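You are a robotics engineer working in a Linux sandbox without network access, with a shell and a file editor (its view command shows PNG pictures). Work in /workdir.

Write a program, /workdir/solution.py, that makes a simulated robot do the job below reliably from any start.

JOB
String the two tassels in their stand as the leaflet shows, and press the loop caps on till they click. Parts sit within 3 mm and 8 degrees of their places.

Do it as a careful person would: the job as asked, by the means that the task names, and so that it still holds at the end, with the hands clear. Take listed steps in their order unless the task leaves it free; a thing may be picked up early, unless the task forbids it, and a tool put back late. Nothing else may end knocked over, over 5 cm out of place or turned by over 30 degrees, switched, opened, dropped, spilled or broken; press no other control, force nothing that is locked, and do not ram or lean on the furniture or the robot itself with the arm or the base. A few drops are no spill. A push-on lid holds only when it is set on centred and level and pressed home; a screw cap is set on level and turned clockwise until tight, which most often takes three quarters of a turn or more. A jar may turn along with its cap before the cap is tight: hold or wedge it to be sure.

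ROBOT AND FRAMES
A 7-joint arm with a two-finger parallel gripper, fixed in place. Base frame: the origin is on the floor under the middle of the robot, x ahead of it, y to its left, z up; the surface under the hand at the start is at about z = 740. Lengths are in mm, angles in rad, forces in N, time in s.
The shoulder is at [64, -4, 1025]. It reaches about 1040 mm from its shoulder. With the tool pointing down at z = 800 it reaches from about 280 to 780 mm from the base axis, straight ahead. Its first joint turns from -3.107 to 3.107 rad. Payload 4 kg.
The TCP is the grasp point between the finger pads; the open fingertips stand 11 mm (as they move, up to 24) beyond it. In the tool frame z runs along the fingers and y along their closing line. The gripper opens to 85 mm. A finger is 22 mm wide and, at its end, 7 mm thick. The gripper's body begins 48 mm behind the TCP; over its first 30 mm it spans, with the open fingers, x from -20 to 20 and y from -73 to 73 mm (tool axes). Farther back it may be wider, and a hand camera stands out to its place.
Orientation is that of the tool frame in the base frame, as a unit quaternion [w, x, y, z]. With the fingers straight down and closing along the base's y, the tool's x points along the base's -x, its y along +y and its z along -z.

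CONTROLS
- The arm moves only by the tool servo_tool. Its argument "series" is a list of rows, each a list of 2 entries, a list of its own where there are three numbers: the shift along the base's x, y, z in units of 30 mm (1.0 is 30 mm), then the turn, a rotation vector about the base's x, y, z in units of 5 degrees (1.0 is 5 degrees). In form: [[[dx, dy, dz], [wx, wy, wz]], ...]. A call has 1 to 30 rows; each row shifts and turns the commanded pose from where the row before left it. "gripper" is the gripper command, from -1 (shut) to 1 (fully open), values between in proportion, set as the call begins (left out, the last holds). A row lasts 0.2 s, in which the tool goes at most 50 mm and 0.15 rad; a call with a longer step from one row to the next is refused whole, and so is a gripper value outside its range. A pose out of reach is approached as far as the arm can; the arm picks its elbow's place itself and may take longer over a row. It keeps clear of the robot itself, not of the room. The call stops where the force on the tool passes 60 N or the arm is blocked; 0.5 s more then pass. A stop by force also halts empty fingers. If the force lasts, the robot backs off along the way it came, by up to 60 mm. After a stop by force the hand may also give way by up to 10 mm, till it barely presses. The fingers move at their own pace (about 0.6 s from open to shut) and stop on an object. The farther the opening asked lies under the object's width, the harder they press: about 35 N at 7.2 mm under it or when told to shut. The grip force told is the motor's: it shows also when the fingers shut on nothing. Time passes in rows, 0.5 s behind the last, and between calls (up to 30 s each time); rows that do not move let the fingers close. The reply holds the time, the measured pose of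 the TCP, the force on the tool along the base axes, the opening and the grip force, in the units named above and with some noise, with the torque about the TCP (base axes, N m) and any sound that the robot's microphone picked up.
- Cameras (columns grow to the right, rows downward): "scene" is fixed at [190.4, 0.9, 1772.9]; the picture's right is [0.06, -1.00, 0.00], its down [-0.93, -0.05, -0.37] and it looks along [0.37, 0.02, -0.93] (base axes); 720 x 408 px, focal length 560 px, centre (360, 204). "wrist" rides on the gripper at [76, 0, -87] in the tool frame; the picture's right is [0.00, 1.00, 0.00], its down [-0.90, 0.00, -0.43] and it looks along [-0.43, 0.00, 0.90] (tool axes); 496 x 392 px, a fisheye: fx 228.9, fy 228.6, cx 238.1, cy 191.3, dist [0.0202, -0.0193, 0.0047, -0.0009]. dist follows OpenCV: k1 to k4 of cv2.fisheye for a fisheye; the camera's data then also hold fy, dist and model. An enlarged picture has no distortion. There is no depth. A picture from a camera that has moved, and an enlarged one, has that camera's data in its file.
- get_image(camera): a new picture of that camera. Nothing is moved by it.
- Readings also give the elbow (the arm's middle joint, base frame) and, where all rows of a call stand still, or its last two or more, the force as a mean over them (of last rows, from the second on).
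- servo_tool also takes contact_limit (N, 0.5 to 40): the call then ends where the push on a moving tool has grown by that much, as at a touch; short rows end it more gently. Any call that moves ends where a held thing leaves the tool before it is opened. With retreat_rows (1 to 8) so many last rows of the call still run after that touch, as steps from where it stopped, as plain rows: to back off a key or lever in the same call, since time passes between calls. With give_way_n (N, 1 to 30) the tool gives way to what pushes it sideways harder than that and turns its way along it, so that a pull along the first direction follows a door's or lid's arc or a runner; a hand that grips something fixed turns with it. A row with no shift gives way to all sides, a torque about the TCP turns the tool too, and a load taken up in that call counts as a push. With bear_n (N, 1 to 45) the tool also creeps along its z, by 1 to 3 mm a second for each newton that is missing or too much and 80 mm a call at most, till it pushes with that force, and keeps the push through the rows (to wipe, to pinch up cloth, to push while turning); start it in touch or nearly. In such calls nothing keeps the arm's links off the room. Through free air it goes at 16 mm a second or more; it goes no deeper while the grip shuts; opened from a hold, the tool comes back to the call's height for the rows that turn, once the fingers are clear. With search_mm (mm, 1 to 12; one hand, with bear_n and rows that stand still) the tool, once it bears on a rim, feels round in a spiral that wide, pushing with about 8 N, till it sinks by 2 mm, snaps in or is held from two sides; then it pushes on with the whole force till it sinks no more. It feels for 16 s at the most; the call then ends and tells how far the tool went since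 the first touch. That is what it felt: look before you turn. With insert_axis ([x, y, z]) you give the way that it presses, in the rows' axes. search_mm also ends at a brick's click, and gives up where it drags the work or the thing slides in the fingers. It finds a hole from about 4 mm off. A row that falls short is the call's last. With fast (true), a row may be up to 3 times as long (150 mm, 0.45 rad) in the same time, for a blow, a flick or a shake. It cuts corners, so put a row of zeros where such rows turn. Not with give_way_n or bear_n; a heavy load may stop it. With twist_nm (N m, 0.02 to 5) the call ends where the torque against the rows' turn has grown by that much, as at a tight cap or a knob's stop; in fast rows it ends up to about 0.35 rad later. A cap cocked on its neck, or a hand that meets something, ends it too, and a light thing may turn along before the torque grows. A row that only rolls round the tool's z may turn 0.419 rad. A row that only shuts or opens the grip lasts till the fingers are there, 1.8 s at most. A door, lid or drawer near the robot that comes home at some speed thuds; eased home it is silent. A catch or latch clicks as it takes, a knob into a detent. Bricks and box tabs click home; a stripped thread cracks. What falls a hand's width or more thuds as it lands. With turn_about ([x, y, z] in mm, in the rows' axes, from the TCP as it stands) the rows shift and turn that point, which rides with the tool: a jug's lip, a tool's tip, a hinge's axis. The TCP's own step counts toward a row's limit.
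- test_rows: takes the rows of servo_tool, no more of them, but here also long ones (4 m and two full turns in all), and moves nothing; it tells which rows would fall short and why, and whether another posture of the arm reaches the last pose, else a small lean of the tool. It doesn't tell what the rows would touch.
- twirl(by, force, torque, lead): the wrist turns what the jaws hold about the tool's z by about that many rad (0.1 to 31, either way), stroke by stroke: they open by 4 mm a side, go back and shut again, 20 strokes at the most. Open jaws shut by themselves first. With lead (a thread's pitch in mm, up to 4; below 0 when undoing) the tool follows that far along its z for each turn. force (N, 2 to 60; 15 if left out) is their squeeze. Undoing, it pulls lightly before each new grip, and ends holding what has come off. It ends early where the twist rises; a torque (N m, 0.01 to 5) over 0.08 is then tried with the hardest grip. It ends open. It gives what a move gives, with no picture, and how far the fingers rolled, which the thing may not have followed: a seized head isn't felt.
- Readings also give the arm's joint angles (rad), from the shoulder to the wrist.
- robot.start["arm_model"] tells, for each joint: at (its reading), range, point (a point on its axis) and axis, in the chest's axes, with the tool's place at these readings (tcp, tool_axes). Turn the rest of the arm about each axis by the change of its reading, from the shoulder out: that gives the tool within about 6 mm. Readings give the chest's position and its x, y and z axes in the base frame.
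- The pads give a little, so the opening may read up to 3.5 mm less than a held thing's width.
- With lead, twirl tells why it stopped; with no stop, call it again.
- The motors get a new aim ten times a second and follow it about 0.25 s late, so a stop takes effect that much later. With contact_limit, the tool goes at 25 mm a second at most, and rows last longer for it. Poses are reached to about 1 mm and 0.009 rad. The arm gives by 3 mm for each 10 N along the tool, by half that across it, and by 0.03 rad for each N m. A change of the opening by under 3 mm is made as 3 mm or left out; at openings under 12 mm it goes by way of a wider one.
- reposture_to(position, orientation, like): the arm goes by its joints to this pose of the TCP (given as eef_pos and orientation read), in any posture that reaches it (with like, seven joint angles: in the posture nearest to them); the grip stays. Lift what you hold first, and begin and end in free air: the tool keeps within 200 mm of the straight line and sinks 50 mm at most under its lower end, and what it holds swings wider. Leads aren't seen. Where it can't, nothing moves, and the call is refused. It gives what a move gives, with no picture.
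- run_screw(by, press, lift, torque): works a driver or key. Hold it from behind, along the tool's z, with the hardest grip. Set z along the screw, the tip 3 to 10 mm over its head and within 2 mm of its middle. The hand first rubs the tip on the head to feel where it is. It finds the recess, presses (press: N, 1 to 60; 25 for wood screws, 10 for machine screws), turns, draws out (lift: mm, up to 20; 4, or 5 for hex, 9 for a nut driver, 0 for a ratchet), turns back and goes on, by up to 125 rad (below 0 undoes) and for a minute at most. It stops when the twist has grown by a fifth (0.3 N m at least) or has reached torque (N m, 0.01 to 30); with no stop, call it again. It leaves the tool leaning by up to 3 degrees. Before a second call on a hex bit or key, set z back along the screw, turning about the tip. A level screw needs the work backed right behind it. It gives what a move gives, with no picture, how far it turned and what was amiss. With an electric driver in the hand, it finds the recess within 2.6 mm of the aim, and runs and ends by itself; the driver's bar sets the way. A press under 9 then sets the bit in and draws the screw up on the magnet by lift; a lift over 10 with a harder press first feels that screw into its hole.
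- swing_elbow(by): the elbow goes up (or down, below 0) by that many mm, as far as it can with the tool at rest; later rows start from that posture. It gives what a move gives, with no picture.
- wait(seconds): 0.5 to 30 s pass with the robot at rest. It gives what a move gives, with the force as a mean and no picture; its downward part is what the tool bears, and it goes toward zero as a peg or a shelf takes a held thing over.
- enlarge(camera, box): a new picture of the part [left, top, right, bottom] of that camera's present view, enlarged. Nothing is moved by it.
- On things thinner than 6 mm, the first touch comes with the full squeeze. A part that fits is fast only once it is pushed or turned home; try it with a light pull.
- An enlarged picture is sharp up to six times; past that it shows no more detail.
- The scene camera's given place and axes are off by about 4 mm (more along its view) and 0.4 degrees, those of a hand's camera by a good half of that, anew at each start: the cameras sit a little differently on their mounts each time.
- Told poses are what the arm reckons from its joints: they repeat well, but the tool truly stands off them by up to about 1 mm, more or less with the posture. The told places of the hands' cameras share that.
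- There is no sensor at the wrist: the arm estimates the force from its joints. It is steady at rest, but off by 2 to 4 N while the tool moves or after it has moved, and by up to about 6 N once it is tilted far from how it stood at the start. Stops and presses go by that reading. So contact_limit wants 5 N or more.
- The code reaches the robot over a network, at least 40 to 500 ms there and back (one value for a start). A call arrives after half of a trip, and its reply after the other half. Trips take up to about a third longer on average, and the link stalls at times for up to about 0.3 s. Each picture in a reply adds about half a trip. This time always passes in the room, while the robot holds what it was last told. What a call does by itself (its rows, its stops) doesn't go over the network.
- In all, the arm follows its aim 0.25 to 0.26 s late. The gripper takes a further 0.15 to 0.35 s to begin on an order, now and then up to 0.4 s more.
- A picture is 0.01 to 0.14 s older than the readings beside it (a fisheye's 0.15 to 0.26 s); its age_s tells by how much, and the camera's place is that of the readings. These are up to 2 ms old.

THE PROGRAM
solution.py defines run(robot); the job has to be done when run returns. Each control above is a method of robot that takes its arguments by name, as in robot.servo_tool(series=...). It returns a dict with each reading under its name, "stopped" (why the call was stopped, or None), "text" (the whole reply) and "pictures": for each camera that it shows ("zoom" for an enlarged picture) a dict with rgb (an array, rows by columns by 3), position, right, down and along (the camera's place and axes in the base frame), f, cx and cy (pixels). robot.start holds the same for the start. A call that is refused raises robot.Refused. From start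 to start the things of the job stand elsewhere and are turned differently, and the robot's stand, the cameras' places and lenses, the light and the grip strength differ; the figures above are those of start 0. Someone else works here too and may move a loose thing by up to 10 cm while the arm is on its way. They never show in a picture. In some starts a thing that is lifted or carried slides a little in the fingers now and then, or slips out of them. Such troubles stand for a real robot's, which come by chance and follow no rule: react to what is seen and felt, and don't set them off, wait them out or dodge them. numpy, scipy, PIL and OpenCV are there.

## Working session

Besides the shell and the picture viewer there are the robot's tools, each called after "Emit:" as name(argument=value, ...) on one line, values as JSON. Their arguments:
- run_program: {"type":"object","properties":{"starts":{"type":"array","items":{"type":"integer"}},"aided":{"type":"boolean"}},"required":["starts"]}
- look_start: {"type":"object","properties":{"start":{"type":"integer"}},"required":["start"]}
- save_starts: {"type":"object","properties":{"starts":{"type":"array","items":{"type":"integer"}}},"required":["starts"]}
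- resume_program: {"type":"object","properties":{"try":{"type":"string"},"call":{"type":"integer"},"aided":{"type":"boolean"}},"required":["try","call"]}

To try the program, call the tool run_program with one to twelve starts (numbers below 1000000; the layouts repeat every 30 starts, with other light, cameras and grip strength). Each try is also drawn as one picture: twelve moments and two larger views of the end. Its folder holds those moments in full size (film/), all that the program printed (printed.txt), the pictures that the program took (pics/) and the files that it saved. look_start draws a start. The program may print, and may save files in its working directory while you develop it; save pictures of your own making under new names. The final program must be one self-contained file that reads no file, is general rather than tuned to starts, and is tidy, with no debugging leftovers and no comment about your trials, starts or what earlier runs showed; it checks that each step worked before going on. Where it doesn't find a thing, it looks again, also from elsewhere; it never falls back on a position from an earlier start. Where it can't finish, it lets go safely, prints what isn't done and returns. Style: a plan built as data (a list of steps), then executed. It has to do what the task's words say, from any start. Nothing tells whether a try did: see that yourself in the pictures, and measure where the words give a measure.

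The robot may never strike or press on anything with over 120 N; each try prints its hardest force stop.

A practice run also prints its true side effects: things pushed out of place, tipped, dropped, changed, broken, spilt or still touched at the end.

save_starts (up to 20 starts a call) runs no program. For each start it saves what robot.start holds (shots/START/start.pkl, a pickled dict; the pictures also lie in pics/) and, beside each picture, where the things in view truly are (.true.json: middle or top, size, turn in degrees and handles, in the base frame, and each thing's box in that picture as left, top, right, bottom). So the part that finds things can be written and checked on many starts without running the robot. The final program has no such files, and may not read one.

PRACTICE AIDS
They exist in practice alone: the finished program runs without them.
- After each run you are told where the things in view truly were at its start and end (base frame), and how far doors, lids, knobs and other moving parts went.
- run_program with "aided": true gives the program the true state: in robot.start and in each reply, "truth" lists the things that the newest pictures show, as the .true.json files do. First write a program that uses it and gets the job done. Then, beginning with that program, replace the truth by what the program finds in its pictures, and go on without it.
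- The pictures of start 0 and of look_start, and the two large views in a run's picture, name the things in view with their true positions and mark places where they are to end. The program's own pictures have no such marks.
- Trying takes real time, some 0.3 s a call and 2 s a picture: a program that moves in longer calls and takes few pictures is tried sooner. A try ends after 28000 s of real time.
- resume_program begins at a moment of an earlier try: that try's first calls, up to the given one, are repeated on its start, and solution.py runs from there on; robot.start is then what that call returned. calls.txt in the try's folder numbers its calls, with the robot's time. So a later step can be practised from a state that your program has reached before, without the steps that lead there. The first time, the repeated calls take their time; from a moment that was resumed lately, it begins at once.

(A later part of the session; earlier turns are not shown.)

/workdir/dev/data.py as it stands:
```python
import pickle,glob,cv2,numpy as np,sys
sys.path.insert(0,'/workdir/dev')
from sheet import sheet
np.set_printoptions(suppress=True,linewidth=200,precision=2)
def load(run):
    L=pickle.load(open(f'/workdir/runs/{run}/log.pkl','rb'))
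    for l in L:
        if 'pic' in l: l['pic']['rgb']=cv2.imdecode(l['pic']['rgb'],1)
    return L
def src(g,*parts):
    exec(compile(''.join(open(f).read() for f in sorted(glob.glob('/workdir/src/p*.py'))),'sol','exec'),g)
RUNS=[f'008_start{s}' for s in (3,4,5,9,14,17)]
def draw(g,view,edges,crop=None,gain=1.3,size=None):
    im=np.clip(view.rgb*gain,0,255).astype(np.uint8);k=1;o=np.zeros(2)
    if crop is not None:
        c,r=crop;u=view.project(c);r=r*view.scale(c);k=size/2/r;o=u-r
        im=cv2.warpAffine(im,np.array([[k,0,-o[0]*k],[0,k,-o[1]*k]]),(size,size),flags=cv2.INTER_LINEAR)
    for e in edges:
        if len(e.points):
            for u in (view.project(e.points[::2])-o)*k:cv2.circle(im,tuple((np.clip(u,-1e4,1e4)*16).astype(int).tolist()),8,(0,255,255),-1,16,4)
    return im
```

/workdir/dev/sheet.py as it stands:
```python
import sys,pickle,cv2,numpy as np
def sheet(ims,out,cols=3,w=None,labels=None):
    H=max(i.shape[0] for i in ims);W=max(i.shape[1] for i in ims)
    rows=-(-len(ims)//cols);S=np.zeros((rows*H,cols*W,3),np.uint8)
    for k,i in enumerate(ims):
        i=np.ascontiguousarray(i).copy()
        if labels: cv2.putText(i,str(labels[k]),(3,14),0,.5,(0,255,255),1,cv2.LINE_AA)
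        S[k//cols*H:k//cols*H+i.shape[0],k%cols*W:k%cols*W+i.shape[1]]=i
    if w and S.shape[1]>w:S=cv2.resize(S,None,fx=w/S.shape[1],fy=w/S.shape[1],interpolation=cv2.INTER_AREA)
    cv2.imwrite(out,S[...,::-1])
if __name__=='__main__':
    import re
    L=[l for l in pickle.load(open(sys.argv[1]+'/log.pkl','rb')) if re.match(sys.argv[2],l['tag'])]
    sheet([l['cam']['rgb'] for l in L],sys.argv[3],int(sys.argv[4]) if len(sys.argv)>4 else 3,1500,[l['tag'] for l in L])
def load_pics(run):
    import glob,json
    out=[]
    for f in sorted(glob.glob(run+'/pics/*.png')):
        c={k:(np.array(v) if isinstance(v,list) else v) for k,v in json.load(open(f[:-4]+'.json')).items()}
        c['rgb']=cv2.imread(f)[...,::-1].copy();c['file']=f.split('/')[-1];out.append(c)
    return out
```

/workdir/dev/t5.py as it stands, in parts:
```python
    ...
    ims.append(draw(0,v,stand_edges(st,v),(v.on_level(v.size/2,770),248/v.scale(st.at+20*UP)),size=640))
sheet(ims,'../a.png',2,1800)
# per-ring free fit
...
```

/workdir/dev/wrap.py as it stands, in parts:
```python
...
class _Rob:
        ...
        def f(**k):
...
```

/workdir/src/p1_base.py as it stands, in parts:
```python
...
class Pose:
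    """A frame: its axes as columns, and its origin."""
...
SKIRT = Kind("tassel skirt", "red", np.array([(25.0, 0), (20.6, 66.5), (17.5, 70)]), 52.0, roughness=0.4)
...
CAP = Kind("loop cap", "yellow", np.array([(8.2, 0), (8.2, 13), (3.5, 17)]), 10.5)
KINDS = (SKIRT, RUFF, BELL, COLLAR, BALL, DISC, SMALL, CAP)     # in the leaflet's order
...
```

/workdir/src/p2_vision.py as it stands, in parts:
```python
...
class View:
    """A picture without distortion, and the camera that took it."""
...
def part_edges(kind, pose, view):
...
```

```bash
cd /workdir; head -190 runs/009_start0/trace.txt | cut -c1-190
```

```text
0 STEP find the stand and the parts t 0.0 
8   calibrate (array([ 0.5,  0.6, -0.8]), array([-0.1, -0.9,  1. ], dtype=float32)) m 1.0
27   reposture [-0.8  0.1  0.   1.7 -0.   1.2  0. ]
41 STEP stand a skirt in the left socket t 41.0 16
50   measure [ 113.4 -137.7   35. ] tilt 0 err [-0.2  1.2 -0. ] tilt 0 yaw 10.0 m 0.95
50   grasp phi 56.0 spot [ 0. -0. -8.] hand [-13.1  56.    0. ] t 0.2 m 0.0
63   pick open 44.4 shift [ 0.6 -0.7 -0. ] m 0.95
73   look_at_held slid [ 0.8 -0.1  0.4] turned [ 0.1 -0.5  0.2] err [ 1.3 -0.8  0.3] tilt 0 yaw -24.0 m 0.94
73   locate_socket [ 0.5 64.7 38.7] m 0.77
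79   line_up [ 0.2  0.1 21.1] hand [-47.3  56.8  -0.5] j [ 1.5  1.3  1.3  2.1 -0.6  0.3 -1. ] F [0.8, -0.4, 0.3] m 0.95
80   lower [-0.3 -0.4  7.9] F [-0.6, -1.0, 1.4] m 0.0
81   lower [0.  0.1 0.8] F [0.1, -0.1, 0.6] m 0.0
89   reposture [ 0.3  0.1  0.1  1.6  0.   1.2 -0.1]
95   confirm [-1.  -0.  -1.3] tilt 0.3 err [-0.4  1.2 -1.3] tilt 0 yaw -24.0 m 0.9
95 STEP stand a skirt in the right socket t 103.0 15
104   measure [ 79.7 418.   35. ] tilt 0 err [-0.8  0.8 -0. ] tilt 0 yaw 144.0 m 0.96
104   grasp phi 56.0 spot [ 0.  0. -8.] hand [32.7 56.   0. ] t 0.2 m 0.0
119   pick open 44.4 shift [ 0.7  0.  -0. ] m 0.95
129   look_at_held slid [0.7 0.1 0.1] turned [ 0.1 -0.3  0.2] err [0.2 0.9 0.9] tilt 0 yaw 156.0 m 0.96
129   locate_socket [ -0.2 -65.5  38. ] m 0.79
134   line_up [ 0.4 -0.  21. ] hand [45.3 56.1 -0.4] j [-1.5  1.3 -1.3  2.   0.7  0.4  1. ] F [1.0, -0.5, -2.9] m 0.96
135   lower [0.7 0.1 8. ] F [2.2, -0.7, -1.7] m 0.0
136   lower [0.6 0.1 0.5] F [1.1, 0.1, -0.7] m 0.0
144   reposture [-0.   0.1  0.   1.6  0.   1.2 -0.1]
150   confirm [-0.5 -0.1 -1.4] tilt 0.3 err [-0.2  1.2 -1.4] tilt 0 yaw 156.0 m 0.89
150 STEP string the left ruff t 167.3 14
159   measure [-226.7  129.9   -2.5] tilt 0 err [-1.7  1.3  0.5] tilt 0 yaw 17.0 m 1.0
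159   grasp phi 32.0 spot [-6.5  0.  -3.5] hand [-50.4  32.   -0. ] t 0.2 m 0.0
174   pick open 50.0 shift [ 1.  -0.1  0. ] m 0.92
184   look_at_held slid [ 0.8 -0.   0.3] turned [ 0.8 -0.5  0.5] err [ 0.4  0.  -0.2] tilt 1 yaw 74.0 m 0.99
184   locate_stem [ -0.5  64.3 203.1] m 1.0
188   line_up [  0.1   0.2 116.6] hand [ 6.4 32.3 -0.8] j [ 0.5  0.1  0.4  2.1 -0.2  0.3  0.2] F [1.4, 1.0, 0.9] m 1.0
189   lower [ -0.3   0.  103.4] F [0.6, 0.7, 1.4] m 0.0
190   lower [-0.4  0.2  2.8] F [-0.1, -0.1, 2.4] m 0.0
201   confirm [-0.6  0.2  1. ] tilt 2.1 err [ 0.9  0.7 -0.5] tilt 0 yaw 74.0 m 0.97
201 STEP string the right ruff t 221.9 13
210   measure [ -94.5 -293.2    6.5] tilt 0 err [0.2 1.4 0.5] tilt 0 yaw 162.0 m 1.0
210   grasp phi 38.0 spot [-7.5 -0.  -4. ] hand [-34.4  38.   -0. ] t 0.2 m 0.0
222   pick open 52.2 shift [-0.2 -0.7  0. ] m 1.0
232   look_at_held slid [ 0.5  0.3 -0.1] turned [0.1 0.2 0.1] err [-0.5  0.5  0.6] tilt 0 yaw -148.0 m 1.0
232   locate_stem [ -0.2 -65.6 203.1] m 1.0
239   line_up [  0.5  -0.4 116.6] hand [15.2 37.9 -0. ] j [-0.   0.2  0.5  2.2 -1.1  0.6  1.7] F [-1.2, 2.0, 0.8] m 1.0
240   lower [  0.3  -0.4 104.2] F [-1.0, 0.2, 0.3] m 0.0
241   lower [ 0.1 -0.2  3.2] F [1.0, 1.3, 3.4] m 0.0
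252   confirm [0.1 0.  1.2] tilt 2.7 err [ 0.3  0.5 -0.3] tilt 0 yaw -148.0 m 0.97
252 STEP string the left bell mould t 275.5 12
261   measure [-217.6  265.9    5.5] tilt 0 err [-1.8  1.3 -0.5] tilt 0 yaw 59.0 m 1.0
261   grasp phi 38.0 spot [-7.  0. -4.] hand [87.2 38.   0. ] t 0.2 m 0.0
274   pick open 41.1 shift [ 0.7 -1.1  0. ] m 1.0
284   look_at_held slid [-0.3 -0.2  0. ] turned [ 0.4 -0.6  0.3] err [ 0.1 -0.1 -0.4] tilt 0 yaw -46.0 m 0.84
284   locate_stem [ -0.4  64.3 202.9] m 1.0
291   line_up [  0.2   0.5 103.3] hand [-17.6  38.7  -0.3] j [ 1.4  0.3  1.3  2.2  0.   0.2 -0.6] F [0.2, 0.5, 0.9] m 1.0
292   lower [ 0.2 -0.3 90.9] F [0.3, -1.3, 0.9] m 0.0
293   lower [ 0.1 -0.3  2.2] F [1.4, -0.6, 4.5] m 0.0
301   reposture [ 0.3  0.1  0.   1.6  0.   1.2 -0.1]
307   confirm [-0.  -0.4  2.3] tilt 0.3 err [-0.6  1.1  0.8] tilt 0 yaw -47.0 m 0.88
307 STEP string the right bell mould t 337.6 11
316   measure [  65.3 -318.5   14.5] tilt 0 err [0.1 1.3 0.5] tilt 0 yaw 110.0 m 1.0
316   grasp phi 38.0 spot [-7. -0. -4.] hand [-28.7  38.    0. ] t 0.1 m 0.0
329   pick open 40.0 shift [ 0.  -0.6  0.1] m 1.0
339   look_at_held slid [1.  0.2 0.7] turned [-0.3  2.5 -0.2] err [-0.3  0.3  0.1] tilt 1 yaw 151.0 m 0.84
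339   locate_stem [ -0.1 -65.4 203. ] m 1.0
346   line_up [  0.6  -0.7 104.3] hand [ 9.  35.6  0.1] j [-0.3  0.1  0.1  2.1 -0.8  0.4  1.3] F [-0.6, 1.0, 0.4] m 1.0
347   lower [-0.1 -0.8 91.2] F [0.5, 0.0, 2.6] m 0.0
348   lower [-0.3 -0.2  2.9] F [-1.7, 0.7, 4.1] m 0.0
359   confirm [-0.5 -0.2  1.5] tilt 0.2 err [-0.3  1.3  0. ] tilt 0 yaw 151.0 m 0.92
359 STEP string the left collar t 392.3 10
368   measure [-35.  342.9   4.5] tilt 0 err [-1.4  1.6  0.5] tilt 0 yaw 143.0 m 1.0
368   grasp phi 38.0 spot [-9.   0.  -2.5] hand [32.6 38.   0. ] t 0.2 m 0.0
385   pick open 28.5 shift [ 0.9 -0.8  0. ] m 1.0
395   look_at_held slid [ 0.3 -0.1 -0.1] turned [ 0.1 -2.   0. ] err [ 0.7 -0.6  0.2] tilt 0 yaw 133.0 m 0.92
395   locate_stem [ -0.5  64.7 202.9] m 1.0
400   line_up [ 0.2  0.3 74.4] hand [22.6 40.  -0.3] j [-0.2  0.1 -0.1  2.2 -1.1  0.3  1.5] F [0.3, 0.1, -0.2] m 1.0
401   lower [-0.2 -0.1 61.5] F [-0.4, -0.4, 0.0] m 0.0
402   stopped servo_tool stopped in row 13: the force on the tool changed by as much as was asked; the commanded pose now lies on the r [516.4, 47.9, 909.4] [-1.6, 1.8, 0.5]
402   lower [ 0.3 -0.1  3.2] F [-1.6, 1.8, 0.5] m 0.0
414   confirm [-0.5  0.1  0.4] tilt 2.5 err [-0.   0.6 -1.1] tilt 0 yaw 132.0 m 0.94
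414 STEP string the right collar t 451.7 9
423   measure [  23.2 -200.     4.5] tilt 0 err [-0.2  1.7  0.5] tilt 0 yaw 150.0 m 1.0
423   grasp phi 32.0 spot [-8.  0. -2.] hand [-20.8  32.    0. ] t 0.2 m 0.0
441   pick open 28.9 shift [ 0.3 -1.   0. ] m 1.0
451   look_at_held slid [ 0.5 -0.8  0.8] turned [ 0.6 -0.3  0.4] err [ 0.   0.7 -0.1] tilt 0 yaw 167.0 m 0.91
451   locate_stem [ -0.2 -65.6 203. ] m 1.0
458   line_up [ 0.7  0.5 75.2] hand [-9.1 32.5 -1.2] j [ 0.7  0.2  1.   2.1 -0.5  0.4  0.5] F [0.2, -0.4, 1.4] m 1.0
459   lower [-0.6  0.2 61.4] F [0.9, 0.0, 1.5] m 0.0
460   lower [ 0.1 -0.   2.2] F [0.2, 0.3, 3.4] m 0.0
468   reposture [ 0.   0.1  0.   1.6  0.   1.2 -0.1]
474   confirm [-0.3 -0.2  2.1] tilt 0.4 err [-0.1  1.3  0.6] tilt 0 yaw 167.0 m 0.94
474 STEP string the left ball mould t 512.2 8
483   measure [86.1 64.7 13.5] tilt 0 err [-0.8  1.6  0.5] tilt 0 yaw -108.0 m 1.0
483   grasp phi 26.0 spot [ 0. -0. -8.] hand [ 4.4 26.   0. ] t 0.4 m 0.0
498   pick open 30.7 shift [ 0.5 -0.7  0. ] m 1.0
508   look_at_held slid [-0.3 -0.7 -0. ] turned [-0.1 -0.5 -0.1] err [-0.   0.1  0.4] tilt 0 yaw -105.0 m 0.72
508   locate_stem [ -0.6  64.5 202.5] m 0.99
515   line_up [-0.5 -0.2 65.7] hand [ 6.3 26.4  0.1] j [ 0.1  0.2  0.   2.  -0.   0.5  0. ] F [-0.1, 0.7, -0.6] m 1.0
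516   lower [-0.1  0.  52.8] F [-1.0, 0.9, -0.2] m 0.0
517   stopped servo_tool stopped in row 11: the force on the tool changed by as much as was asked; the commanded pose now lies on the r [516.7, 49.1, 919.8] [-0.4, -1.3, 2.8]
517   lower [0.2 0.  3.3] F [-0.4, -1.3, 2.8] m 0.0
529   confirm [-0.5  0.   1.8] tilt 0.5 err [-0.   0.5  0.3] tilt 0 yaw -103.0 m 0.95
529 STEP string the right ball mould t 570.3 7
538   measure [  -3.7 -120.1   13.5] tilt 0 err [-0.3  1.6  0.5] tilt 0 yaw 31.0 m 1.0
538   grasp phi 2.0 spot [-0. -0. -8.] hand [-4.1  2.   0. ] t 1.3 m 0.0
551   pick open 30.3 shift [-0.3 -0.9  0.1] m 1.0
561   look_at_held slid [ 0.3 -0.1 -0.3] turned [0.2 0.1 0. ] err [-0.5  0.6  0.2] tilt 0 yaw 30.0 m 0.81
561   locate_stem [ -0.3 -65.8 203.2] m 1.0
568   line_up [ 0.5 -0.2 65.9] hand [-5.6  2.1  0.1] j [-0.1  0.4  0.2  1.5 -0.1  1.2  0.2] F [-1.1, 0.7, -0.2] m 1.0
569   lower [ 0.7  0.  53. ] F [-0.8, 0.7, 1.0] m 0.0
570   lower [0.3 0.  2.7] F [-1.5, 1.5, 4.5] m 0.0
581   confirm [ 0.2 -0.3  2.4] tilt 0.4 err [0.3 1.2 0.9] tilt 0 yaw 30.0 m 0.93
581 STEP string the left disc bead t 622.2 6
590   measure [-20.2 159.9   4.5] tilt 0 err [-1.3  1.5  0.5] tilt 0 yaw -63.0 m 0.98
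590   grasp phi 38.0 spot [-9.  -0.  -2.5] hand [-34.7  38.   -0. ] t 0.4 m 0.0
603   pick open 24.1 shift [ 1.1 -1.1  0.1] m 1.0
613   look_at_held slid [ 0.7 -1.  -0.6] turned [ 0.1 -0.1  0.1] err [0.3 0.1 1.5] tilt 0 yaw -29.0 m 0.85
613   locate_stem [ -0.5  64.5 203.7] m 0.65
620   line_up [-0.3 -0.5 38.5] hand [ 1.7 38.4 -0.1] j [ 2.4 -0.1  2.3  2.3  0.9  0.2 -1. ] F [0.6, -0.4, 1.8] m 1.0
621   lower [ 0.  -0.6 25.5] F [0.9, -1.0, -0.6] m 0.0
622   stopped servo_tool stopped in row 5: the force on the tool changed by as much as was asked; the commanded pose now lies on the ro [516.5, 49.6, 946.9] [-0.4, -1.3, 1.1]
622   lower [0.3 0.3 3.1] F [-0.4, -1.3, 1.1] m 0.0
631   reposture [ 0.3  0.1  0.   1.6  0.   1.2 -0.1]
637   confirm [-0.5 -0.3  2.4] tilt 0.1 err [-0.1  0.2  0.9] tilt 0 yaw -31.0 m 1.0
637 STEP string the right disc bead t 686.8 5
646   measure [101.2   1.9   4.5] tilt 0 err [-0.5  1.8  0.5] tilt 0 yaw 12.0 m 1.0
646   grasp phi 26.0 spot [-8.5 -0.  -2.5] hand [-1.2 26.   0. ] t 0.4 m 0.0
659   pick open 24.8 shift [ 0.3 -1.1  0.1] m 0.99
669   look_at_held slid [ 1.2 -0.1 -1.7] turned [-0.2 -1.  -0.1] err [ 0.3 -0.3  1.7] tilt 1 yaw 3.0 m 0.85
669   locate_stem [ -0.1 -65.8 202.6] m 0.58
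672   line_up [ 0.3 -0.2 38.8] hand [-10.3  26.5  -0. ] j [ 0.   0.2  0.2  2.  -0.1  0.5  0.1] F [-0.7, -0.7, 1.2] m 1.0
673   lower [ 0.   0.  25.2] F [0.3, 1.5, 2.0] m 0.0
674   lower [ 1.1 -0.9  5. ] F [-1.5, 1.3, 5.5] m 0.0
685   confirm [ 0.3 -1.2  1.9] tilt 0.4 err [-0.5  0.4  0.4] tilt 0 yaw 2.0 m 0.99
685 STEP string the left small bead t 734.3 4
694   measure [ 60.8 165.9   8. ] tilt 0 err [-1.2  1.7  0. ] tilt 0 yaw 77.0 m 1.0
694   grasp phi 32.0 spot [-6.  0. -5.] hand [13.9 32.   0. ] t 0.2 m 0.0
707   pick open 20.4 shift [ 1.  -0.8  0.1] m 1.0
717   look_at_held slid [ 0.7  0.  -1.1] turned [ 0.3 -0.3  0.2] err [-0.2  0.1  1.3] tilt 0 yaw 67.0 m 0.83
717   locate_stem [ -0.5  64.5 203.4] m 0.95
720   line_up [-0.2 -0.  29.8] hand [ 3.3 31.9 -0.2] j [ 0.4  0.1  0.2  2.1  0.   0.3 -0.1] F [-0.2, -1.0, 0.3] m 1.0
721   lower [-0.9 -0.2 16.2] F [-1.1, -1.1, -0.1] m 0.0
722   lower [ 0.1 -0.   3.3] F [-1.8, 0.4, 4.2] m 0.0
733   confirm [-1.  -0.1  2.1] tilt 7.1 err [-0.5  0.4  0.1] tilt 0 yaw 68.0 m 0.99
733 STEP string the right small bead t 782.1 3
742   measure [-170.9 -134.9   -1. ] tilt 0 err [-0.4  1.5  0. ] tilt 0 yaw 81.0 m 0.93
742   grasp phi 38.0 spot [-7.5  0.  -3. ] hand [28.1 38.   0. ] t 0.2 m 0.0
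751   stopped servo_tool stopped in row 7: the force on the tool changed by as much as was asked; the commanded pose now lies on the ro [429.1, -155.9, 769.9] [-1.0, -0.9, 0.2]
755   pick open 20.7 shift [-0.2 -0.8  0. ] m 1.0
765   look_at_held slid [ 0.7  0.2 -0.9] turned [ 0.1 -0.5  0.1] err [-0.4  0.1  1.1] tilt 0 yaw 48.0 m 0.82
765   locate_stem [ -0.2 -65.6 203.7] m 0.95
771   line_up [-0.1  0.3 29.5] hand [-5.  38.2 -0.3] j [-0.3  0.1 -0.   2.2 -0.5  0.2  0.6] F [0.2, -0.4, 0.6] m 1.0
772   lower [ 0.3  0.4 16.9] F [0.6, -0.7, 1.3] m 0.0
773   lower [-0.2 -0.   2.7] F [0.6, -2.1, 5.0] m 0.0
784   confirm [-0.1 -0.9  1.7] tilt 0.4 err [ 0.1  0.6 -0.3] tilt 0 yaw 48.0 m 0.99
784 STEP press the left loop cap on t 836.7 2
793   measure [-103.9  247.6    8.1] tilt 90 err [-1.5  2.   0.1] tilt 90 yaw 13.0 m 0.83
793   grasp phi 68.0 spot [-1.5 -0.  -2. ] hand [-77.5 -22.    0. ] t 0.7 m 0.0
807   pick open 16.6 shift [ 1.5 -0.9  0. ] m 0.85
817   look_at_held slid [ 0.8 -0.5 -1.9] turned [0.4 0.4 0.7] err [-0.9 -0.8  0.8] tilt 1 yaw 89.0 m 0.77
817   locate_stem [ -0.8  64.4 203.8] m 0.99
824   line_up [-0.4 -0.8 13.7] hand [47.3 67.2 -0.4] j [-1.4  1.1 -1.4  2.3 -0.7  0.1  2.1] F [0.9, -1.2, -2.0] m 0.99
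825   stopped servo_tool stopped in row 7: the force on the tool changed by as much as was asked; the commanded pose now lies on the ro [510.2, 36.6, 966.4] [1.2, -0.7, 0.6]
825   lower [-0.4  0.4  5.2] F [1.2, -0.7, 0.6] m 0.0
851   FAIL confirm the loop cap is not seen in its place [0.76]
862   measure [ 111.1 -218.7    8.2] tilt 90 err [-0.6  1.7  0.2] tilt 90 yaw 40.0 m 0.99
862   grasp None m 0.0
862   grasp phi 92.0 spot [ 0.   0.  -6.5] hand [-49.5   2.    0. ] t 0.1 m 0.0
877   pick open 16.6 shift [ 0.2 -1.1  0. ] m 0.96
877   grasp None m 0.0
877   grasp phi 68.0 spot [-2. -0. -3.] hand [  6.5 -22.4   0. ] t 0.6 m 0.0
885   lay_down [-111.7 -300.8    8.3] m 0.0
894   measure [-111.2 -299.8    8.2] tilt 90 err [-0.2  1.   0.2] tilt 90 yaw 84.0 m 0.88
894   grasp phi 68.0 spot [-1.5  0.  -2. ] hand [  5.9 -22.    0. ] t 0.6 m 0.0
908   pick open 17.0 shift [-1.2 -1.   0. ] m 0.85
918   look_at_held slid [-2.9 -0.2  3.6] turned [ 2.5 -3.9  6.2] err [ 2.   2.2 -4.5] tilt 6 yaw 86.0 m 0.69
918   FAIL locate_stem the stem is not clear in the pictures [0.13, 0.19, 0.13, 0.18, 0.12, 0.12, 0.18]
918   FAIL line_up the stem is not clear in the pictures [0.69, 0.13, 0.19, 0.13, 0.18, 0.12, 0.12, 0.18]
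920   grasp None m 0.0
920   grasp phi 68.0 spot [-2.  0. -3.] hand [ -0.5 -21.6   0. ] t 0.5 m 0.0
929   lay_down [-124.2 -299.4    9.3] m 0.0
929   FAIL line_up the loop cap sat badly in the fingers []
940   measure [-118.2 -300.9    8.2] tilt 90 err [-0.3  1.2  0.2] tilt 90 yaw 79.0 m 0.89
940   grasp None m 0.0
940   grasp phi 80.0 spot [ 4.5  0.  -6. ] hand [-11.4 -10.    0. ] t 0.0 m 0.0
954   pick open 16.6 shift [-0.8 -0.6  0.1] m 0.9
954   grasp None m 0.0
954   grasp None m 0.0
954   grasp None m 0.0
954   grasp None m 0.0
954   grasp None m 0.0
954   grasp phi -28.0 spot [-4.  0. -3.] hand [-125.6   61.8    0. ] t 1.0 m 0.0
962   lay_down [-111.1 -302.2    9.9] m 0.0
```

```bash
cd /workdir && cat > dev/lg.py <<'E'
from data import *
src(globals())
class Log:
    def __init__(s,run):
        s.run=run;d=pickle.load(open(f'/workdir/runs/{run}/log.pkl','rb'));s.__dict__.update(d)
        s.mount=Pose(*s.S['mount']) if 'mount' in s.S else None;s.cast=s.S.get('cast',0.)
    def pic(s,i):
        p=dict(list(s.calls[i][2]['pictures'].values())[0]);p['rgb']=cv2.imdecode(p['rgb'],1);return p
    def view(s,i): return View(s.pic(i),s.mount,s.cast)
    def tool(s,i):
        r=s.calls[i][2];w,x,y,z=r['orientation'];return Pose(Rotation.from_quat([x,y,z,w]).as_matrix(),np.array(r['eef_pos']))
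    def truth(s,i): return s.calls[i][2].get('truth',[])
    def pics(s,a=0,b=10**9): return [i for i,c in enumerate(s.calls) if a<=i<b and c[0]=='enlarge']
    def show(s,a,b):
        for i in range(a,min(b,len(s.calls))):
            n,k,r=s.calls[i]
            if isinstance(r,str):print(i,n,r[:100]);continue
            print(i,n,(np.sum(k['series'],0)[0]*30).round(1) if 'series' in k else '',{a:round(b,2) for a,b in k.items() if a in('gripper','contact_limit')} or '',r.get('eef_pos'),r.get('wrist_force'),r.get('opening'),r.get('grasp_force'),(r['stopped'] or '')[:60],{a:b for a,b in r.items() if 'sound' in a} or '')
def kind_of(f):
    return SKIRT if 'skirt' in f['step'] else [k for k in KINDS if k.name in f['step']][0]
E
cd dev; python - <<'E'
from lg import *
L=Log('009_start0');L.show(823,843);print(L.calls[835][2]['text'])
E
grep -A70 'STEP press' ../runs/009_start2/trace.txt | head -14 | cut -c1-200
```

```text
823 servo_tool [-0.6 -0.1 -0.1]  [510.2, 35.4, 974.9] [0.9, -1.2, -2.0] 16.6 35.7  
824 servo_tool [  0.    0.  -13.7] {'contact_limit': 6.0} [510.2, 36.6, 966.4] [1.2, -0.7, 0.6] 16.6 35.4 stopped in row 7: the force on the tool changed by as much a 
825 servo_tool [ 0.   0.  -1.5]  [510.2, 35.5, 966.4] [0.5, -0.4, 4.5] 16.6 34.4  
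826 servo_tool [ 0.   0.  -1.5]  [510.3, 35.6, 966.2] [-0.2, -0.3, 7.3] 16.6 34.8  
827 servo_tool [ 0.   0.  -1.5]  [510.4, 35.8, 966.2] [-0.3, -0.4, 9.7] 16.6 34.7  
828 servo_tool [ 0.   0.  -1.5]  [510.4, 36.0, 966.0] [-0.7, -0.5, 14.1] 16.6 34.7  
829 servo_tool [ 0.   0.  -1.5]  [510.9, 36.1, 965.9] [-0.8, -0.9, 16.1] 16.6 35.1  
830 servo_tool [ 0.   0.  -1.5]  [510.9, 36.3, 965.8] [-0.5, -1.1, 18.5] 16.6 34.7  
831 servo_tool [ 0.   0.  -1.5]  [510.8, 36.0, 963.9] [-0.4, -1.0, 19.0] 16.6 34.6  
832 servo_tool [ 0.   0.  -1.5]  [510.7, 36.3, 961.5] [-0.9, -2.0, 18.1] 16.6 34.3  
833 servo_tool [ 0.   0.  -1.5]  [510.5, 36.5, 960.8] [-0.9, -1.8, 19.6] 16.6 34.7  
834 servo_tool [ 0.   0.  -1.5]  [510.3, 36.3, 960.5] [-0.7, -1.4, 22.6] 16.6 35.0  
835 servo_tool [ 0.   0.  -1.5]  [510.4, 36.6, 960.3] [-0.5, -1.9, 25.0] 16.6 35.0  
836 servo_tool [ 0.   0.  -1.5]  [510.2, 36.4, 960.1] [-0.4, -1.5, 27.3] 16.6 35.0  
837 servo_tool [ 0.   0.  -1.5]  [510.1, 36.5, 959.7] [-0.3, -1.2, 29.3] 16.6 35.0  
838 servo_tool [ 0.   0.  -1.5]  [509.8, 36.1, 958.7] [-1.4, -2.4, 30.8] 16.6 34.5  
839 servo_tool [ 0.   0.  13.8]  [509.7, 36.0, 959.6] [-0.7, -0.6, 2.4] 16.6 34.6  
840 servo_tool [0. 0. 0.] {'gripper': -0.33} [510.7, 35.9, 959.2] [-0.1, 0.2, 0.2] 28.9 0.0  
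841 servo_tool [-0.2  0.2 35.5]  [510.4, 36.5, 994.1] [0.2, 0.3, -0.3] 28.9 0.0  
842 servo_tool [ 0.   0.  20.3]  [510.6, 36.2, 1015.0] [1.7, 0.9, -1.2] 28.9 0.0  
clock: 894.5
eef_pos: [510.4, 36.6, 960.3]
orientation: [-0.22, 0.757, 0.337, 0.514]
wrist_force: [-0.5, -1.9, 25.0]
moment: [0.76, -0.45, 0.06]
opening: 16.6
grasp_force: 35.0
joint angles: [-1.41, 1.176, -1.374, 2.283, -0.7, 0.028, 2.108]
elbow: [110.9, -382.9, 1191.9]
joints allow a turn about the tool's z of: [6.283, -4.712]
chest position: [-0.4, -0.3, 1024.9]
chest axes: [[1.0, 0.0, 0.0005], [0.0, 1.0, 0.0001], [-0.0005, -0.0001, 1.0]]
745 STEP press the left loop cap on t 927.4 2
754   measure [ -33.4 -225.1    8.2] tilt 90 err [0.4 0.1 0.2] tilt 90 yaw -112.0 m 1.0
754   grasp None m 0.0
754   grasp phi 56.0 spot [ 6.  0. -5.] hand [157. -34.   0.] t 0.0 m 0.0
768   pick open 16.8 shift [ 0.8 -0.4  0.1] m 0.6
768   grasp None m 0.0
768   grasp None m 0.0
768   grasp phi -28.0 spot [-4. -0. -3.] hand [-27.9  62.   -0. ] t 0.8 m 0.0
776   lay_down [-282.2  296.6   -0.9] m 0.0
785   measure [-283.   296.2   -0.9] tilt 90 err [0.3 0.1 0.1] tilt 90 yaw -118.0 m 0.88
785   grasp phi -28.0 spot [-4.5  0.  -2.5] hand [-28.3  62.    0. ] t 0.8 m 0.0
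797   pick open 16.8 shift [0.5 0.6 0. ] m 0.99
808   look_at_held slid [ 0.1 -0.   0. ] turned [ 0.3 -0.6 -0.2] err [ 0.3  0.  -0.3] tilt 0 yaw 89.0 m 0.82
808   locate_stem [ -0.2  65.7 203.6] m 1.0
```

View /workdir/runs/009_start2/film.png

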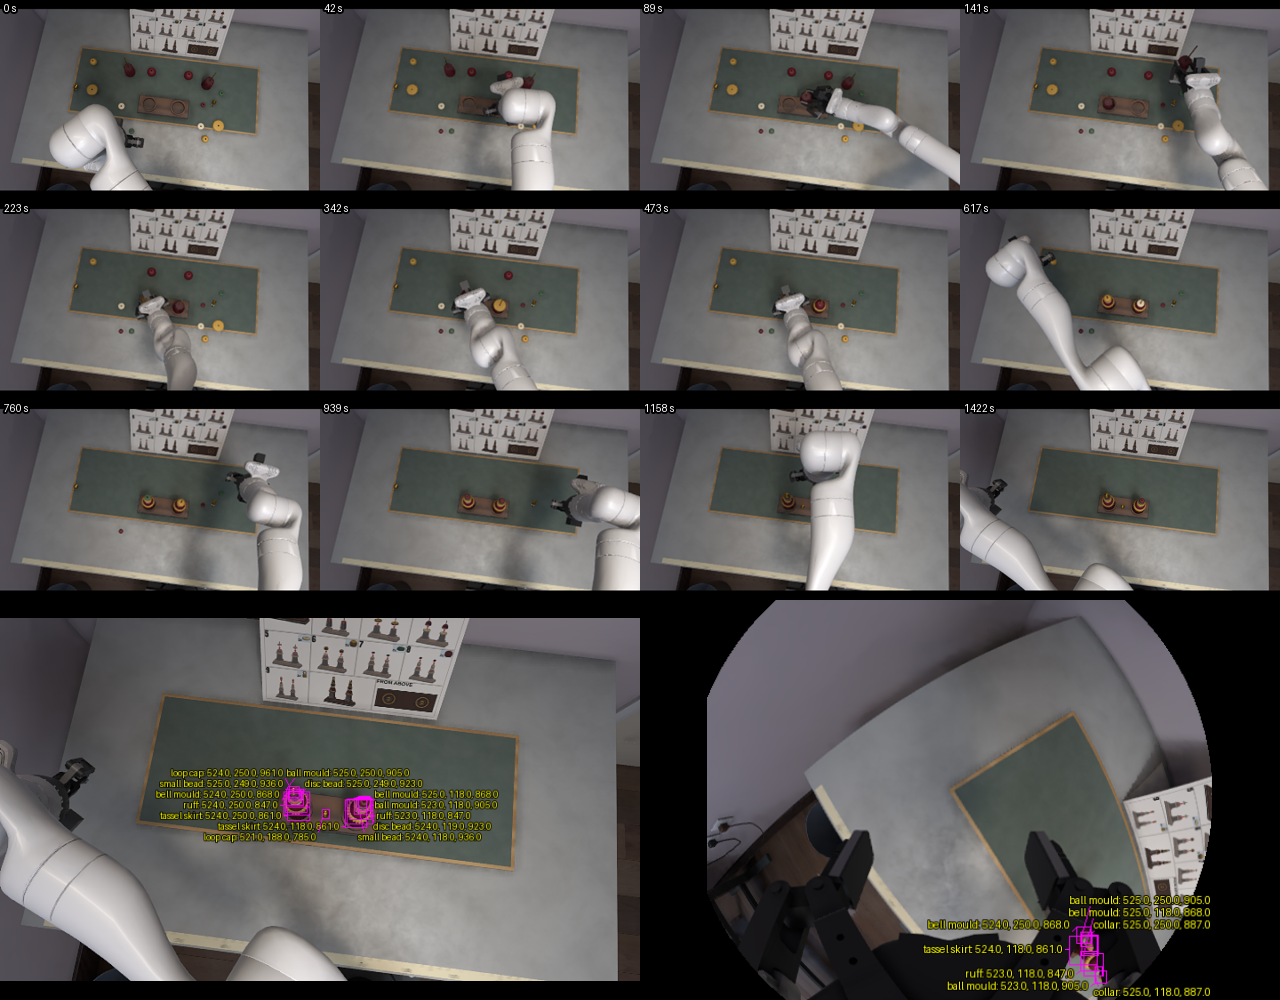

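```bash
cd /workdir/dev; python - <<'E'
from lg import *
import collections,re
for r in('009_start0','009_start2'):
    L=Log(r);C=collections.Counter();first={}
    for i,(n,k,d) in enumerate(L.calls):
        if isinstance(d,str):continue
        for ln in d['text'].split('\n'):
            key=re.sub(r'[-\d.]+','#',ln)[:70];C[key]+=1;first.setdefault(key,(i,ln[:160]))
    for k,c in C.items():
        if c<20:print(c,first[k])
L.show(812,834)
ims=[]
for r,a,b in(('009_start0',808,852),('009_start2',800,850)):
    L=Log(r)
    for i in L.pics(a,b)[:5]:
        v=L.view(i);E=[]
        for f in L.fits:
            if i in f['views'] and f['st'][-1]=='refine':E=part_edges(CAP,Pose(*f['out']),v);print(i,f['out'][1],f['pose'][1],f['match'])
        ims.append(draw(0,v,E));print(i,[t for t in L.truth(i) if t['name'] in('loop cap','small bead')])
sheet(ims,'../a.png',5,1900)
E
grep -A200 'STEP press' ../runs/009_start2/trace.txt | sed -n 15,60p | cut -c1-200
```

```text
1 (1, 'taken')
5 (401, "stopped in row 13: the force on the tool changed by as much as was asked; the commanded pose now lies on the row's line, as far along as the tool got")
1 (1, 'taken')
4 (222, "stopped in row 21: the force on the tool changed by as much as was asked; the commanded pose now lies on the row's line, as far along as the tool got")
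1 (825, 'heard: snap')
1 (906, 'heard: thud')
1 (908, 'stopped in row 1: the held thing left the tool; the commanded pose is now the measured one')
812 servo_tool [ 0.   0.  -1.5]  [513.3, 238.3, 973.4] [-1.3, -1.6, 4.1] 16.8 38.5  
813 servo_tool [ 0.   0.  -1.5]  [513.8, 238.4, 973.5] [-1.8, -1.4, 5.2] 16.8 38.6  
814 servo_tool [ 0.   0.  -1.5]  [513.5, 238.3, 973.4] [-1.7, -1.0, 5.6] 16.8 38.8  
815 servo_tool [ 0.   0.  -1.5]  [513.9, 238.5, 973.4] [-2.4, -2.3, 9.4] 16.8 39.1  
816 servo_tool [ 0.   0.  -1.5]  [514.1, 238.6, 973.4] [-2.5, -2.6, 10.7] 16.8 39.2  
817 servo_tool [ 0.   0.  -1.5]  [514.7, 238.8, 973.6] [-3.0, -3.8, 13.4] 16.8 39.2  
818 servo_tool [ 0.   0.  -1.5]  [514.6, 238.9, 973.5] [-3.3, -3.7, 14.7] 16.8 39.1  
819 servo_tool [ 0.   0.  -1.5]  [515.1, 239.2, 973.5] [-3.3, -3.8, 17.7] 16.8 38.6  
820 servo_tool [ 0.   0.  -1.5]  [515.6, 238.6, 973.2] [-3.4, -3.0, 19.4] 16.8 38.7  
821 servo_tool [ 0.   0.  -1.5]  [516.0, 238.7, 973.1] [-2.4, -3.1, 21.7] 16.8 38.2  
822 servo_tool [ 0.   0.  -1.5]  [516.3, 239.3, 973.1] [-2.9, -3.8, 23.0] 16.8 39.2  
823 servo_tool [ 0.   0.  -1.5]  [516.7, 239.1, 973.0] [-2.9, -3.6, 24.6] 16.8 39.0  
824 servo_tool [ 0.   0.  -1.5]  [516.6, 238.9, 972.4] [-2.7, -3.0, 27.3] 16.8 38.6  
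825 servo_tool [ 0.   0.  -1.5]  [517.0, 239.3, 971.2] [-2.6, -2.7, 27.0] 16.8 38.4  
826 servo_tool [ 0.   0.  19.1]  [513.6, 237.7, 971.6] [1.6, -0.8, 0.8] 16.8 39.1  
827 servo_tool [0. 0. 0.] {'gripper': -0.33} [513.5, 237.7, 971.5] [1.0, -0.9, 0.0] 28.8 0.1  
828 servo_tool [ 0.1 -0.1 33.4]  [513.4, 238.0, 1005.2] [0.5, -1.8, -1.7] 28.8 0.0  
829 servo_tool [ 0.   0.  13.2]  [512.8, 237.9, 1018.4] [-0.2, -1.0, -2.5] 28.8 0.1  
830 servo_tool [0. 0. 0.] {'gripper': 1.0} [512.8, 237.8, 1018.0] [-0.2, -1.0, -2.5] 85.2 0.1  
831 test_rows [-65.   26.6  -3.4]  None None None None  
832 servo_tool [-65.   26.6  -3.4]  [448.5, 264.6, 1015.8] [0.0, -2.5, -0.6] 85.2 0.2  
833 wait   [448.4, 264.6, 1015.9] [0.1, -2.7, -0.5] 85.2 0.0  
811 [{'name': 'small bead', 'centre': [523.0, 50.0, 936.0], 'size': [21.0, 20.0, 16.0], 'yaw': 68.0, 'tilt': 0, 'foot_top_z': [928.0, 944.0]}, {'name': 'small bead', 'centre': [523.0, -81.0, 936.0], 'size': [21.0, 20.0, 16.0], 'yaw': 48.0, 'tilt': 0, 'foot_top_z': [928.0, 944.0]}, {'name': 'loop cap', 'centre': [464.0, 43.0, 982.0], 'size': [19.0, 17.0, 32.0], 'yaw': 89.0, 'tilt': 1, 'foot_top_z': [966.0, 998.0]}, {'name': 'loop cap', 'centre': [723.0, -242.0, 757.0], 'size': [19.0, 17.0, 32.0], 'yaw': 40.0, 'tilt': 90, 'foot_top_z': [745.0, 770.0]}]
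814 [{'name': 'small bead', 'centre': [523.0, 50.0, 936.0], 'size': [21.0, 20.0, 16.0], 'yaw': 68.0, 'tilt': 0, 'foot_top_z': [928.0, 944.0]}, {'name': 'small bead', 'centre': [523.0, -81.0, 936.0], 'size': [21.0, 20.0, 16.0], 'yaw': 48.0, 'tilt': 0, 'foot_top_z': [928.0, 944.0]}, {'name': 'loop cap', 'centre': [522.0, -11.0, 982.0], 'size': [19.0, 17.0, 32.0], 'yaw': 89.0, 'tilt': 1, 'foot_top_z': [966.0, 998.0]}, {'name': 'loop cap', 'centre': [723.0, -242.0, 757.0], 'size': [19.0, 17.0, 32.0], 'yaw': 40.0, 'tilt': 90, 'foot_top_z': [745.0, 770.0]}]
816 [520.89 -11.6  966.96] [522.3  -11.06 965.54] 0.7654745669727475
816 [{'name': 'small bead', 'centre': [523.0, 50.0, 936.0], 'size': [21.0, 20.0, 16.0], 'yaw': 68.0, 'tilt': 0, 'foot_top_z': [928.0, 944.0]}, {'name': 'small bead', 'centre': [523.0, -81.0, 936.0], 'size': [21.0, 20.0, 16.0], 'yaw': 48.0, 'tilt': 0, 'foot_top_z': [928.0, 944.0]}, {'name': 'loop cap', 'centre': [522.0, -11.0, 982.0], 'size': [19.0, 17.0, 32.0], 'yaw': 89.0, 'tilt': 1, 'foot_top_z': [966.0, 998.0]}, {'name': 'loop cap', 'centre': [723.0, -242.0, 757.0], 'size': [19.0, 17.0, 32.0], 'yaw': 40.0, 'tilt': 90, 'foot_top_z': [745.0, 770.0]}]
847 [522.97  50.61 946.65] [523.46  50.51 942.  ] 0.761894406760902
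847 [{'name': 'small bead', 'centre': [524.0, 50.0, 936.0], 'size': [21.0, 20.0, 16.0], 'yaw': 67.0, 'tilt': 0, 'foot_top_z': [928.0, 944.0]}, {'name': 'small bead', 'centre': [523.0, -81.0, 936.0], 'size': [21.0, 20.0, 16.0], 'yaw': 48.0, 'tilt': 0, 'foot_top_z': [928.0, 944.0]}, {'name': 'loop cap', 'centre': [523.0, 50.0, 962.0], 'size': [19.0, 17.0, 32.0], 'yaw': 73.0, 'tilt': 0, 'foot_top_z': [946.0, 978.0]}, {'name': 'loop cap', 'centre': [723.0, -242.0, 757.0], 'size': [19.0, 17.0, 32.0], 'yaw': 40.0, 'tilt': 90, 'foot_top_z': [745.0, 770.0]}]
850 [522.97  50.61 946.65] [523.46  50.51 942.  ] 0.761894406760902
850 [{'name': 'small bead', 'centre': [524.0, 50.0, 936.0], 'size': [21.0, 20.0, 16.0], 'yaw': 67.0, 'tilt': 0, 'foot_top_z': [928.0, 944.0]}, {'name': 'small bead', 'centre': [523.0, -81.0, 936.0], 'size': [21.0, 20.0, 16.0], 'yaw': 48.0, 'tilt': 0, 'foot_top_z': [928.0, 944.0]}, {'name': 'loop cap', 'centre': [523.0, 50.0, 962.0], 'size': [19.0, 17.0, 32.0], 'yaw': 73.0, 'tilt': 0, 'foot_top_z': [946.0, 978.0]}, {'name': 'loop cap', 'centre': [723.0, -242.0, 757.0], 'size': [19.0, 17.0, 32.0], 'yaw': 40.0, 'tilt': 90, 'foot_top_z': [745.0, 770.0]}]
802 [{'name': 'small bead', 'centre': [523.0, 248.0, 936.0], 'size': [21.0, 20.0, 16.0], 'yaw': -152.0, 'tilt': 0, 'foot_top_z': [928.0, 944.0]}, {'name': 'small bead', 'centre': [524.0, 118.0, 936.0], 'size': [21.0, 20.0, 16.0], 'yaw': -72.0, 'tilt': 0, 'foot_top_z': [928.0, 944.0]}, {'name': 'loop cap', 'centre': [559.0, 597.0, 757.0], 'size': [19.0, 17.0, 32.0], 'yaw': -106.0, 'tilt': 90, 'foot_top_z': [745.0, 770.0]}, {'name': 'loop cap', 'centre': [522.0, 189.0, 982.0], 'size': [19.0, 17.0, 32.0], 'yaw': 89.0, 'tilt': 0, 'foot_top_z': [966.0, 997.0]}]
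805 [{'name': 'small bead', 'centre': [523.0, 248.0, 936.0], 'size': [21.0, 20.0, 16.0], 'yaw': -152.0, 'tilt': 0, 'foot_top_z': [928.0, 944.0]}, {'name': 'small bead', 'centre': [524.0, 118.0, 936.0], 'size': [21.0, 20.0, 16.0], 'yaw': -72.0, 'tilt': 0, 'foot_top_z': [928.0, 944.0]}, {'name': 'loop cap', 'centre': [559.0, 597.0, 757.0], 'size': [19.0, 17.0, 32.0], 'yaw': -106.0, 'tilt': 90, 'foot_top_z': [745.0, 770.0]}, {'name': 'loop cap', 'centre': [464.0, 243.0, 982.0], 'size': [19.0, 17.0, 32.0], 'yaw': 89.0, 'tilt': 0, 'foot_top_z': [966.0, 998.0]}]
807 [464.5  243.09 965.85] [464.44 243.13 965.95] 0.8174575181312894
807 [{'name': 'small bead', 'centre': [523.0, 248.0, 936.0], 'size': [21.0, 20.0, 16.0], 'yaw': -152.0, 'tilt': 0, 'foot_top_z': [928.0, 944.0]}, {'name': 'small bead', 'centre': [524.0, 118.0, 936.0], 'size': [21.0, 20.0, 16.0], 'yaw': -72.0, 'tilt': 0, 'foot_top_z': [928.0, 944.0]}, {'name': 'loop cap', 'centre': [559.0, 597.0, 757.0], 'size': [19.0, 17.0, 32.0], 'yaw': -106.0, 'tilt': 90, 'foot_top_z': [745.0, 770.0]}, {'name': 'loop cap', 'centre': [464.0, 243.0, 982.0], 'size': [19.0, 17.0, 32.0], 'yaw': 89.0, 'tilt': 0, 'foot_top_z': [966.0, 998.0]}]
834 [524.3  249.88 945.28] [523.89 248.94 942.  ] 0.7162738152976504
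834 [{'name': 'small bead', 'centre': [525.0, 249.0, 936.0], 'size': [21.0, 20.0, 16.0], 'yaw': -152.0, 'tilt': 0, 'foot_top_z': [928.0, 944.0]}, {'name': 'small bead', 'centre': [524.0, 118.0, 936.0], 'size': [21.0, 20.0, 16.0], 'yaw': -72.0, 'tilt': 0, 'foot_top_z': [928.0, 944.0]}, {'name': 'loop cap', 'centre': [560.0, 597.0, 757.0], 'size': [19.0, 17.0, 32.0], 'yaw': -106.0, 'tilt': 90, 'foot_top_z': [745.0, 770.0]}, {'name': 'loop cap', 'centre': [524.0, 250.0, 961.0], 'size': [19.0, 17.0, 32.0], 'yaw': 89.0, 'tilt': 0, 'foot_top_z': [945.0, 976.0]}]
837 [524.3  249.88 945.28] [523.89 248.94 942.  ] 0.7162738152976504
837 [{'name': 'small bead', 'centre': [525.0, 249.0, 936.0], 'size': [21.0, 20.0, 16.0], 'yaw': -152.0, 'tilt': 0, 'foot_top_z': [928.0, 944.0]}, {'name': 'small bead', 'centre': [524.0, 118.0, 936.0], 'size': [21.0, 20.0, 16.0], 'yaw': -72.0, 'tilt': 0, 'foot_top_z': [928.0, 944.0]}, {'name': 'loop cap', 'centre': [560.0, 597.0, 757.0], 'size': [19.0, 17.0, 32.0], 'yaw': -106.0, 'tilt': 90, 'foot_top_z': [745.0, 770.0]}, {'name': 'loop cap', 'centre': [524.0, 250.0, 961.0], 'size': [19.0, 17.0, 32.0], 'yaw': 89.0, 'tilt': 0, 'foot_top_z': [945.0, 976.0]}]
811   line_up [-0.3 -0.  14. ] hand [-132.9  -27.6   -0.2] j [ 0.8  0.3  0.6  1.9 -0.7  0.7 -2.1] F [0.5, -1.4, -0.3] m 1.0
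812   stopped servo_tool stopped in row 7: the force on the tool changed by as much as was asked; the commanded pose now lies on the ro [513.6, 238.3, 973.6] [-0.8, -1.0, 0.8]
812   lower [ 0.1 -0.1  3.5] F [-0.8, -1.0, 0.8] m 0.0
826   SOUND heard: snap
838   FAIL confirm the loop cap is not seen in its place [0.72]
849   measure [-40.5 411.8   8.1] tilt 90 err [-0.8  0.3  0.1] tilt 90 yaw -106.0 m 0.87
849   grasp phi -28.0 spot [-4.5  0.  -2.5] hand [-16.4  62.    0. ] t 0.4 m 0.0
866   pick open 16.8 shift [0.6 0.2 0. ] m 0.93
877   look_at_held slid [-0.1 -0.2 -0.4] turned [ 0.6 -0.7  0.1] err [-0.3 -0.5  0.1] tilt 1 yaw 88.0 m 0.85
877   FAIL locate_stem the stem is not clear in the pictures [0.11, 0.1, 0.1, 0.25, 0.0, 0.0, 0.1]
877   FAIL line_up the stem is not clear in the pictures [0.85, 0.11, 0.1, 0.1, 0.25, 0.0, 0.0, 0.1]
889   look_at_held slid [ 0.3 -0.1  0.1] turned [-0.  -0.6  0.1] err [-0.5 -1.  -0.2] tilt 1 yaw 89.0 m 0.8
889   FAIL locate_stem the stem is not clear in the pictures [0.1, 0.09, 0.1, 0.28, 0.0, 0.0, 0.05]
889   FAIL line_up the stem is not clear in the pictures [0.8, 0.1, 0.09, 0.1, 0.28, 0.0, 0.0, 0.05]
901   look_at_held slid [-0.1  0.1  0.3] turned [0.3 0.2 0.2] err [ 0.2 -0.7 -0.6] tilt 1 yaw 89.0 m 0.87
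901   FAIL locate_stem the stem is not clear in the pictures [0.11, 0.1, 0.1, 0.26, 0.1, 0.01, 0.1]
901   FAIL line_up the stem is not clear in the pictures [0.87, 0.11, 0.1, 0.1, 0.26, 0.1, 0.01, 0.1]
907   SOUND heard: thud
909   stopped servo_tool stopped in row 1: the held thing left the tool; the commanded pose is now the measured one [513.1, 178.6, 993.2] [-0.1, -1.4, -0.3]
909   FAIL line_up a move was cut short (stopped in row 1: the held thing left the tool; the commanded pose is now the measured one) []
927   measure [-86.5   4.9  26.1] tilt 176 err [ -1.1   0.7 -17.2] tilt 0 yaw 93.0 m 0.92
927   grasp None m 0.0
927   grasp None m 0.0
975   reposture [-0.6  0.3  0.   1.4 -0.   1.3  0. ]
982   FAIL line_up no loop cap is within the hand's reach [0.92]
993   measure [-86.4   4.9  26.7] tilt 176 err [ -1.1   0.8 -16.6] tilt 0 yaw 93.0 m 0.9
993   grasp None m 0.0
993   grasp None m 0.0
1050   FAIL line_up no loop cap is within the hand's reach [0.9]
1061   measure [-86.6   5.1  26.4] tilt 176 err [ -1.2   0.9 -16.9] tilt 0 yaw 93.0 m 0.88
1061   grasp None m 0.0
1061   grasp None m 0.0
1118   FAIL line_up no loop cap is within the hand's reach [0.88]
```

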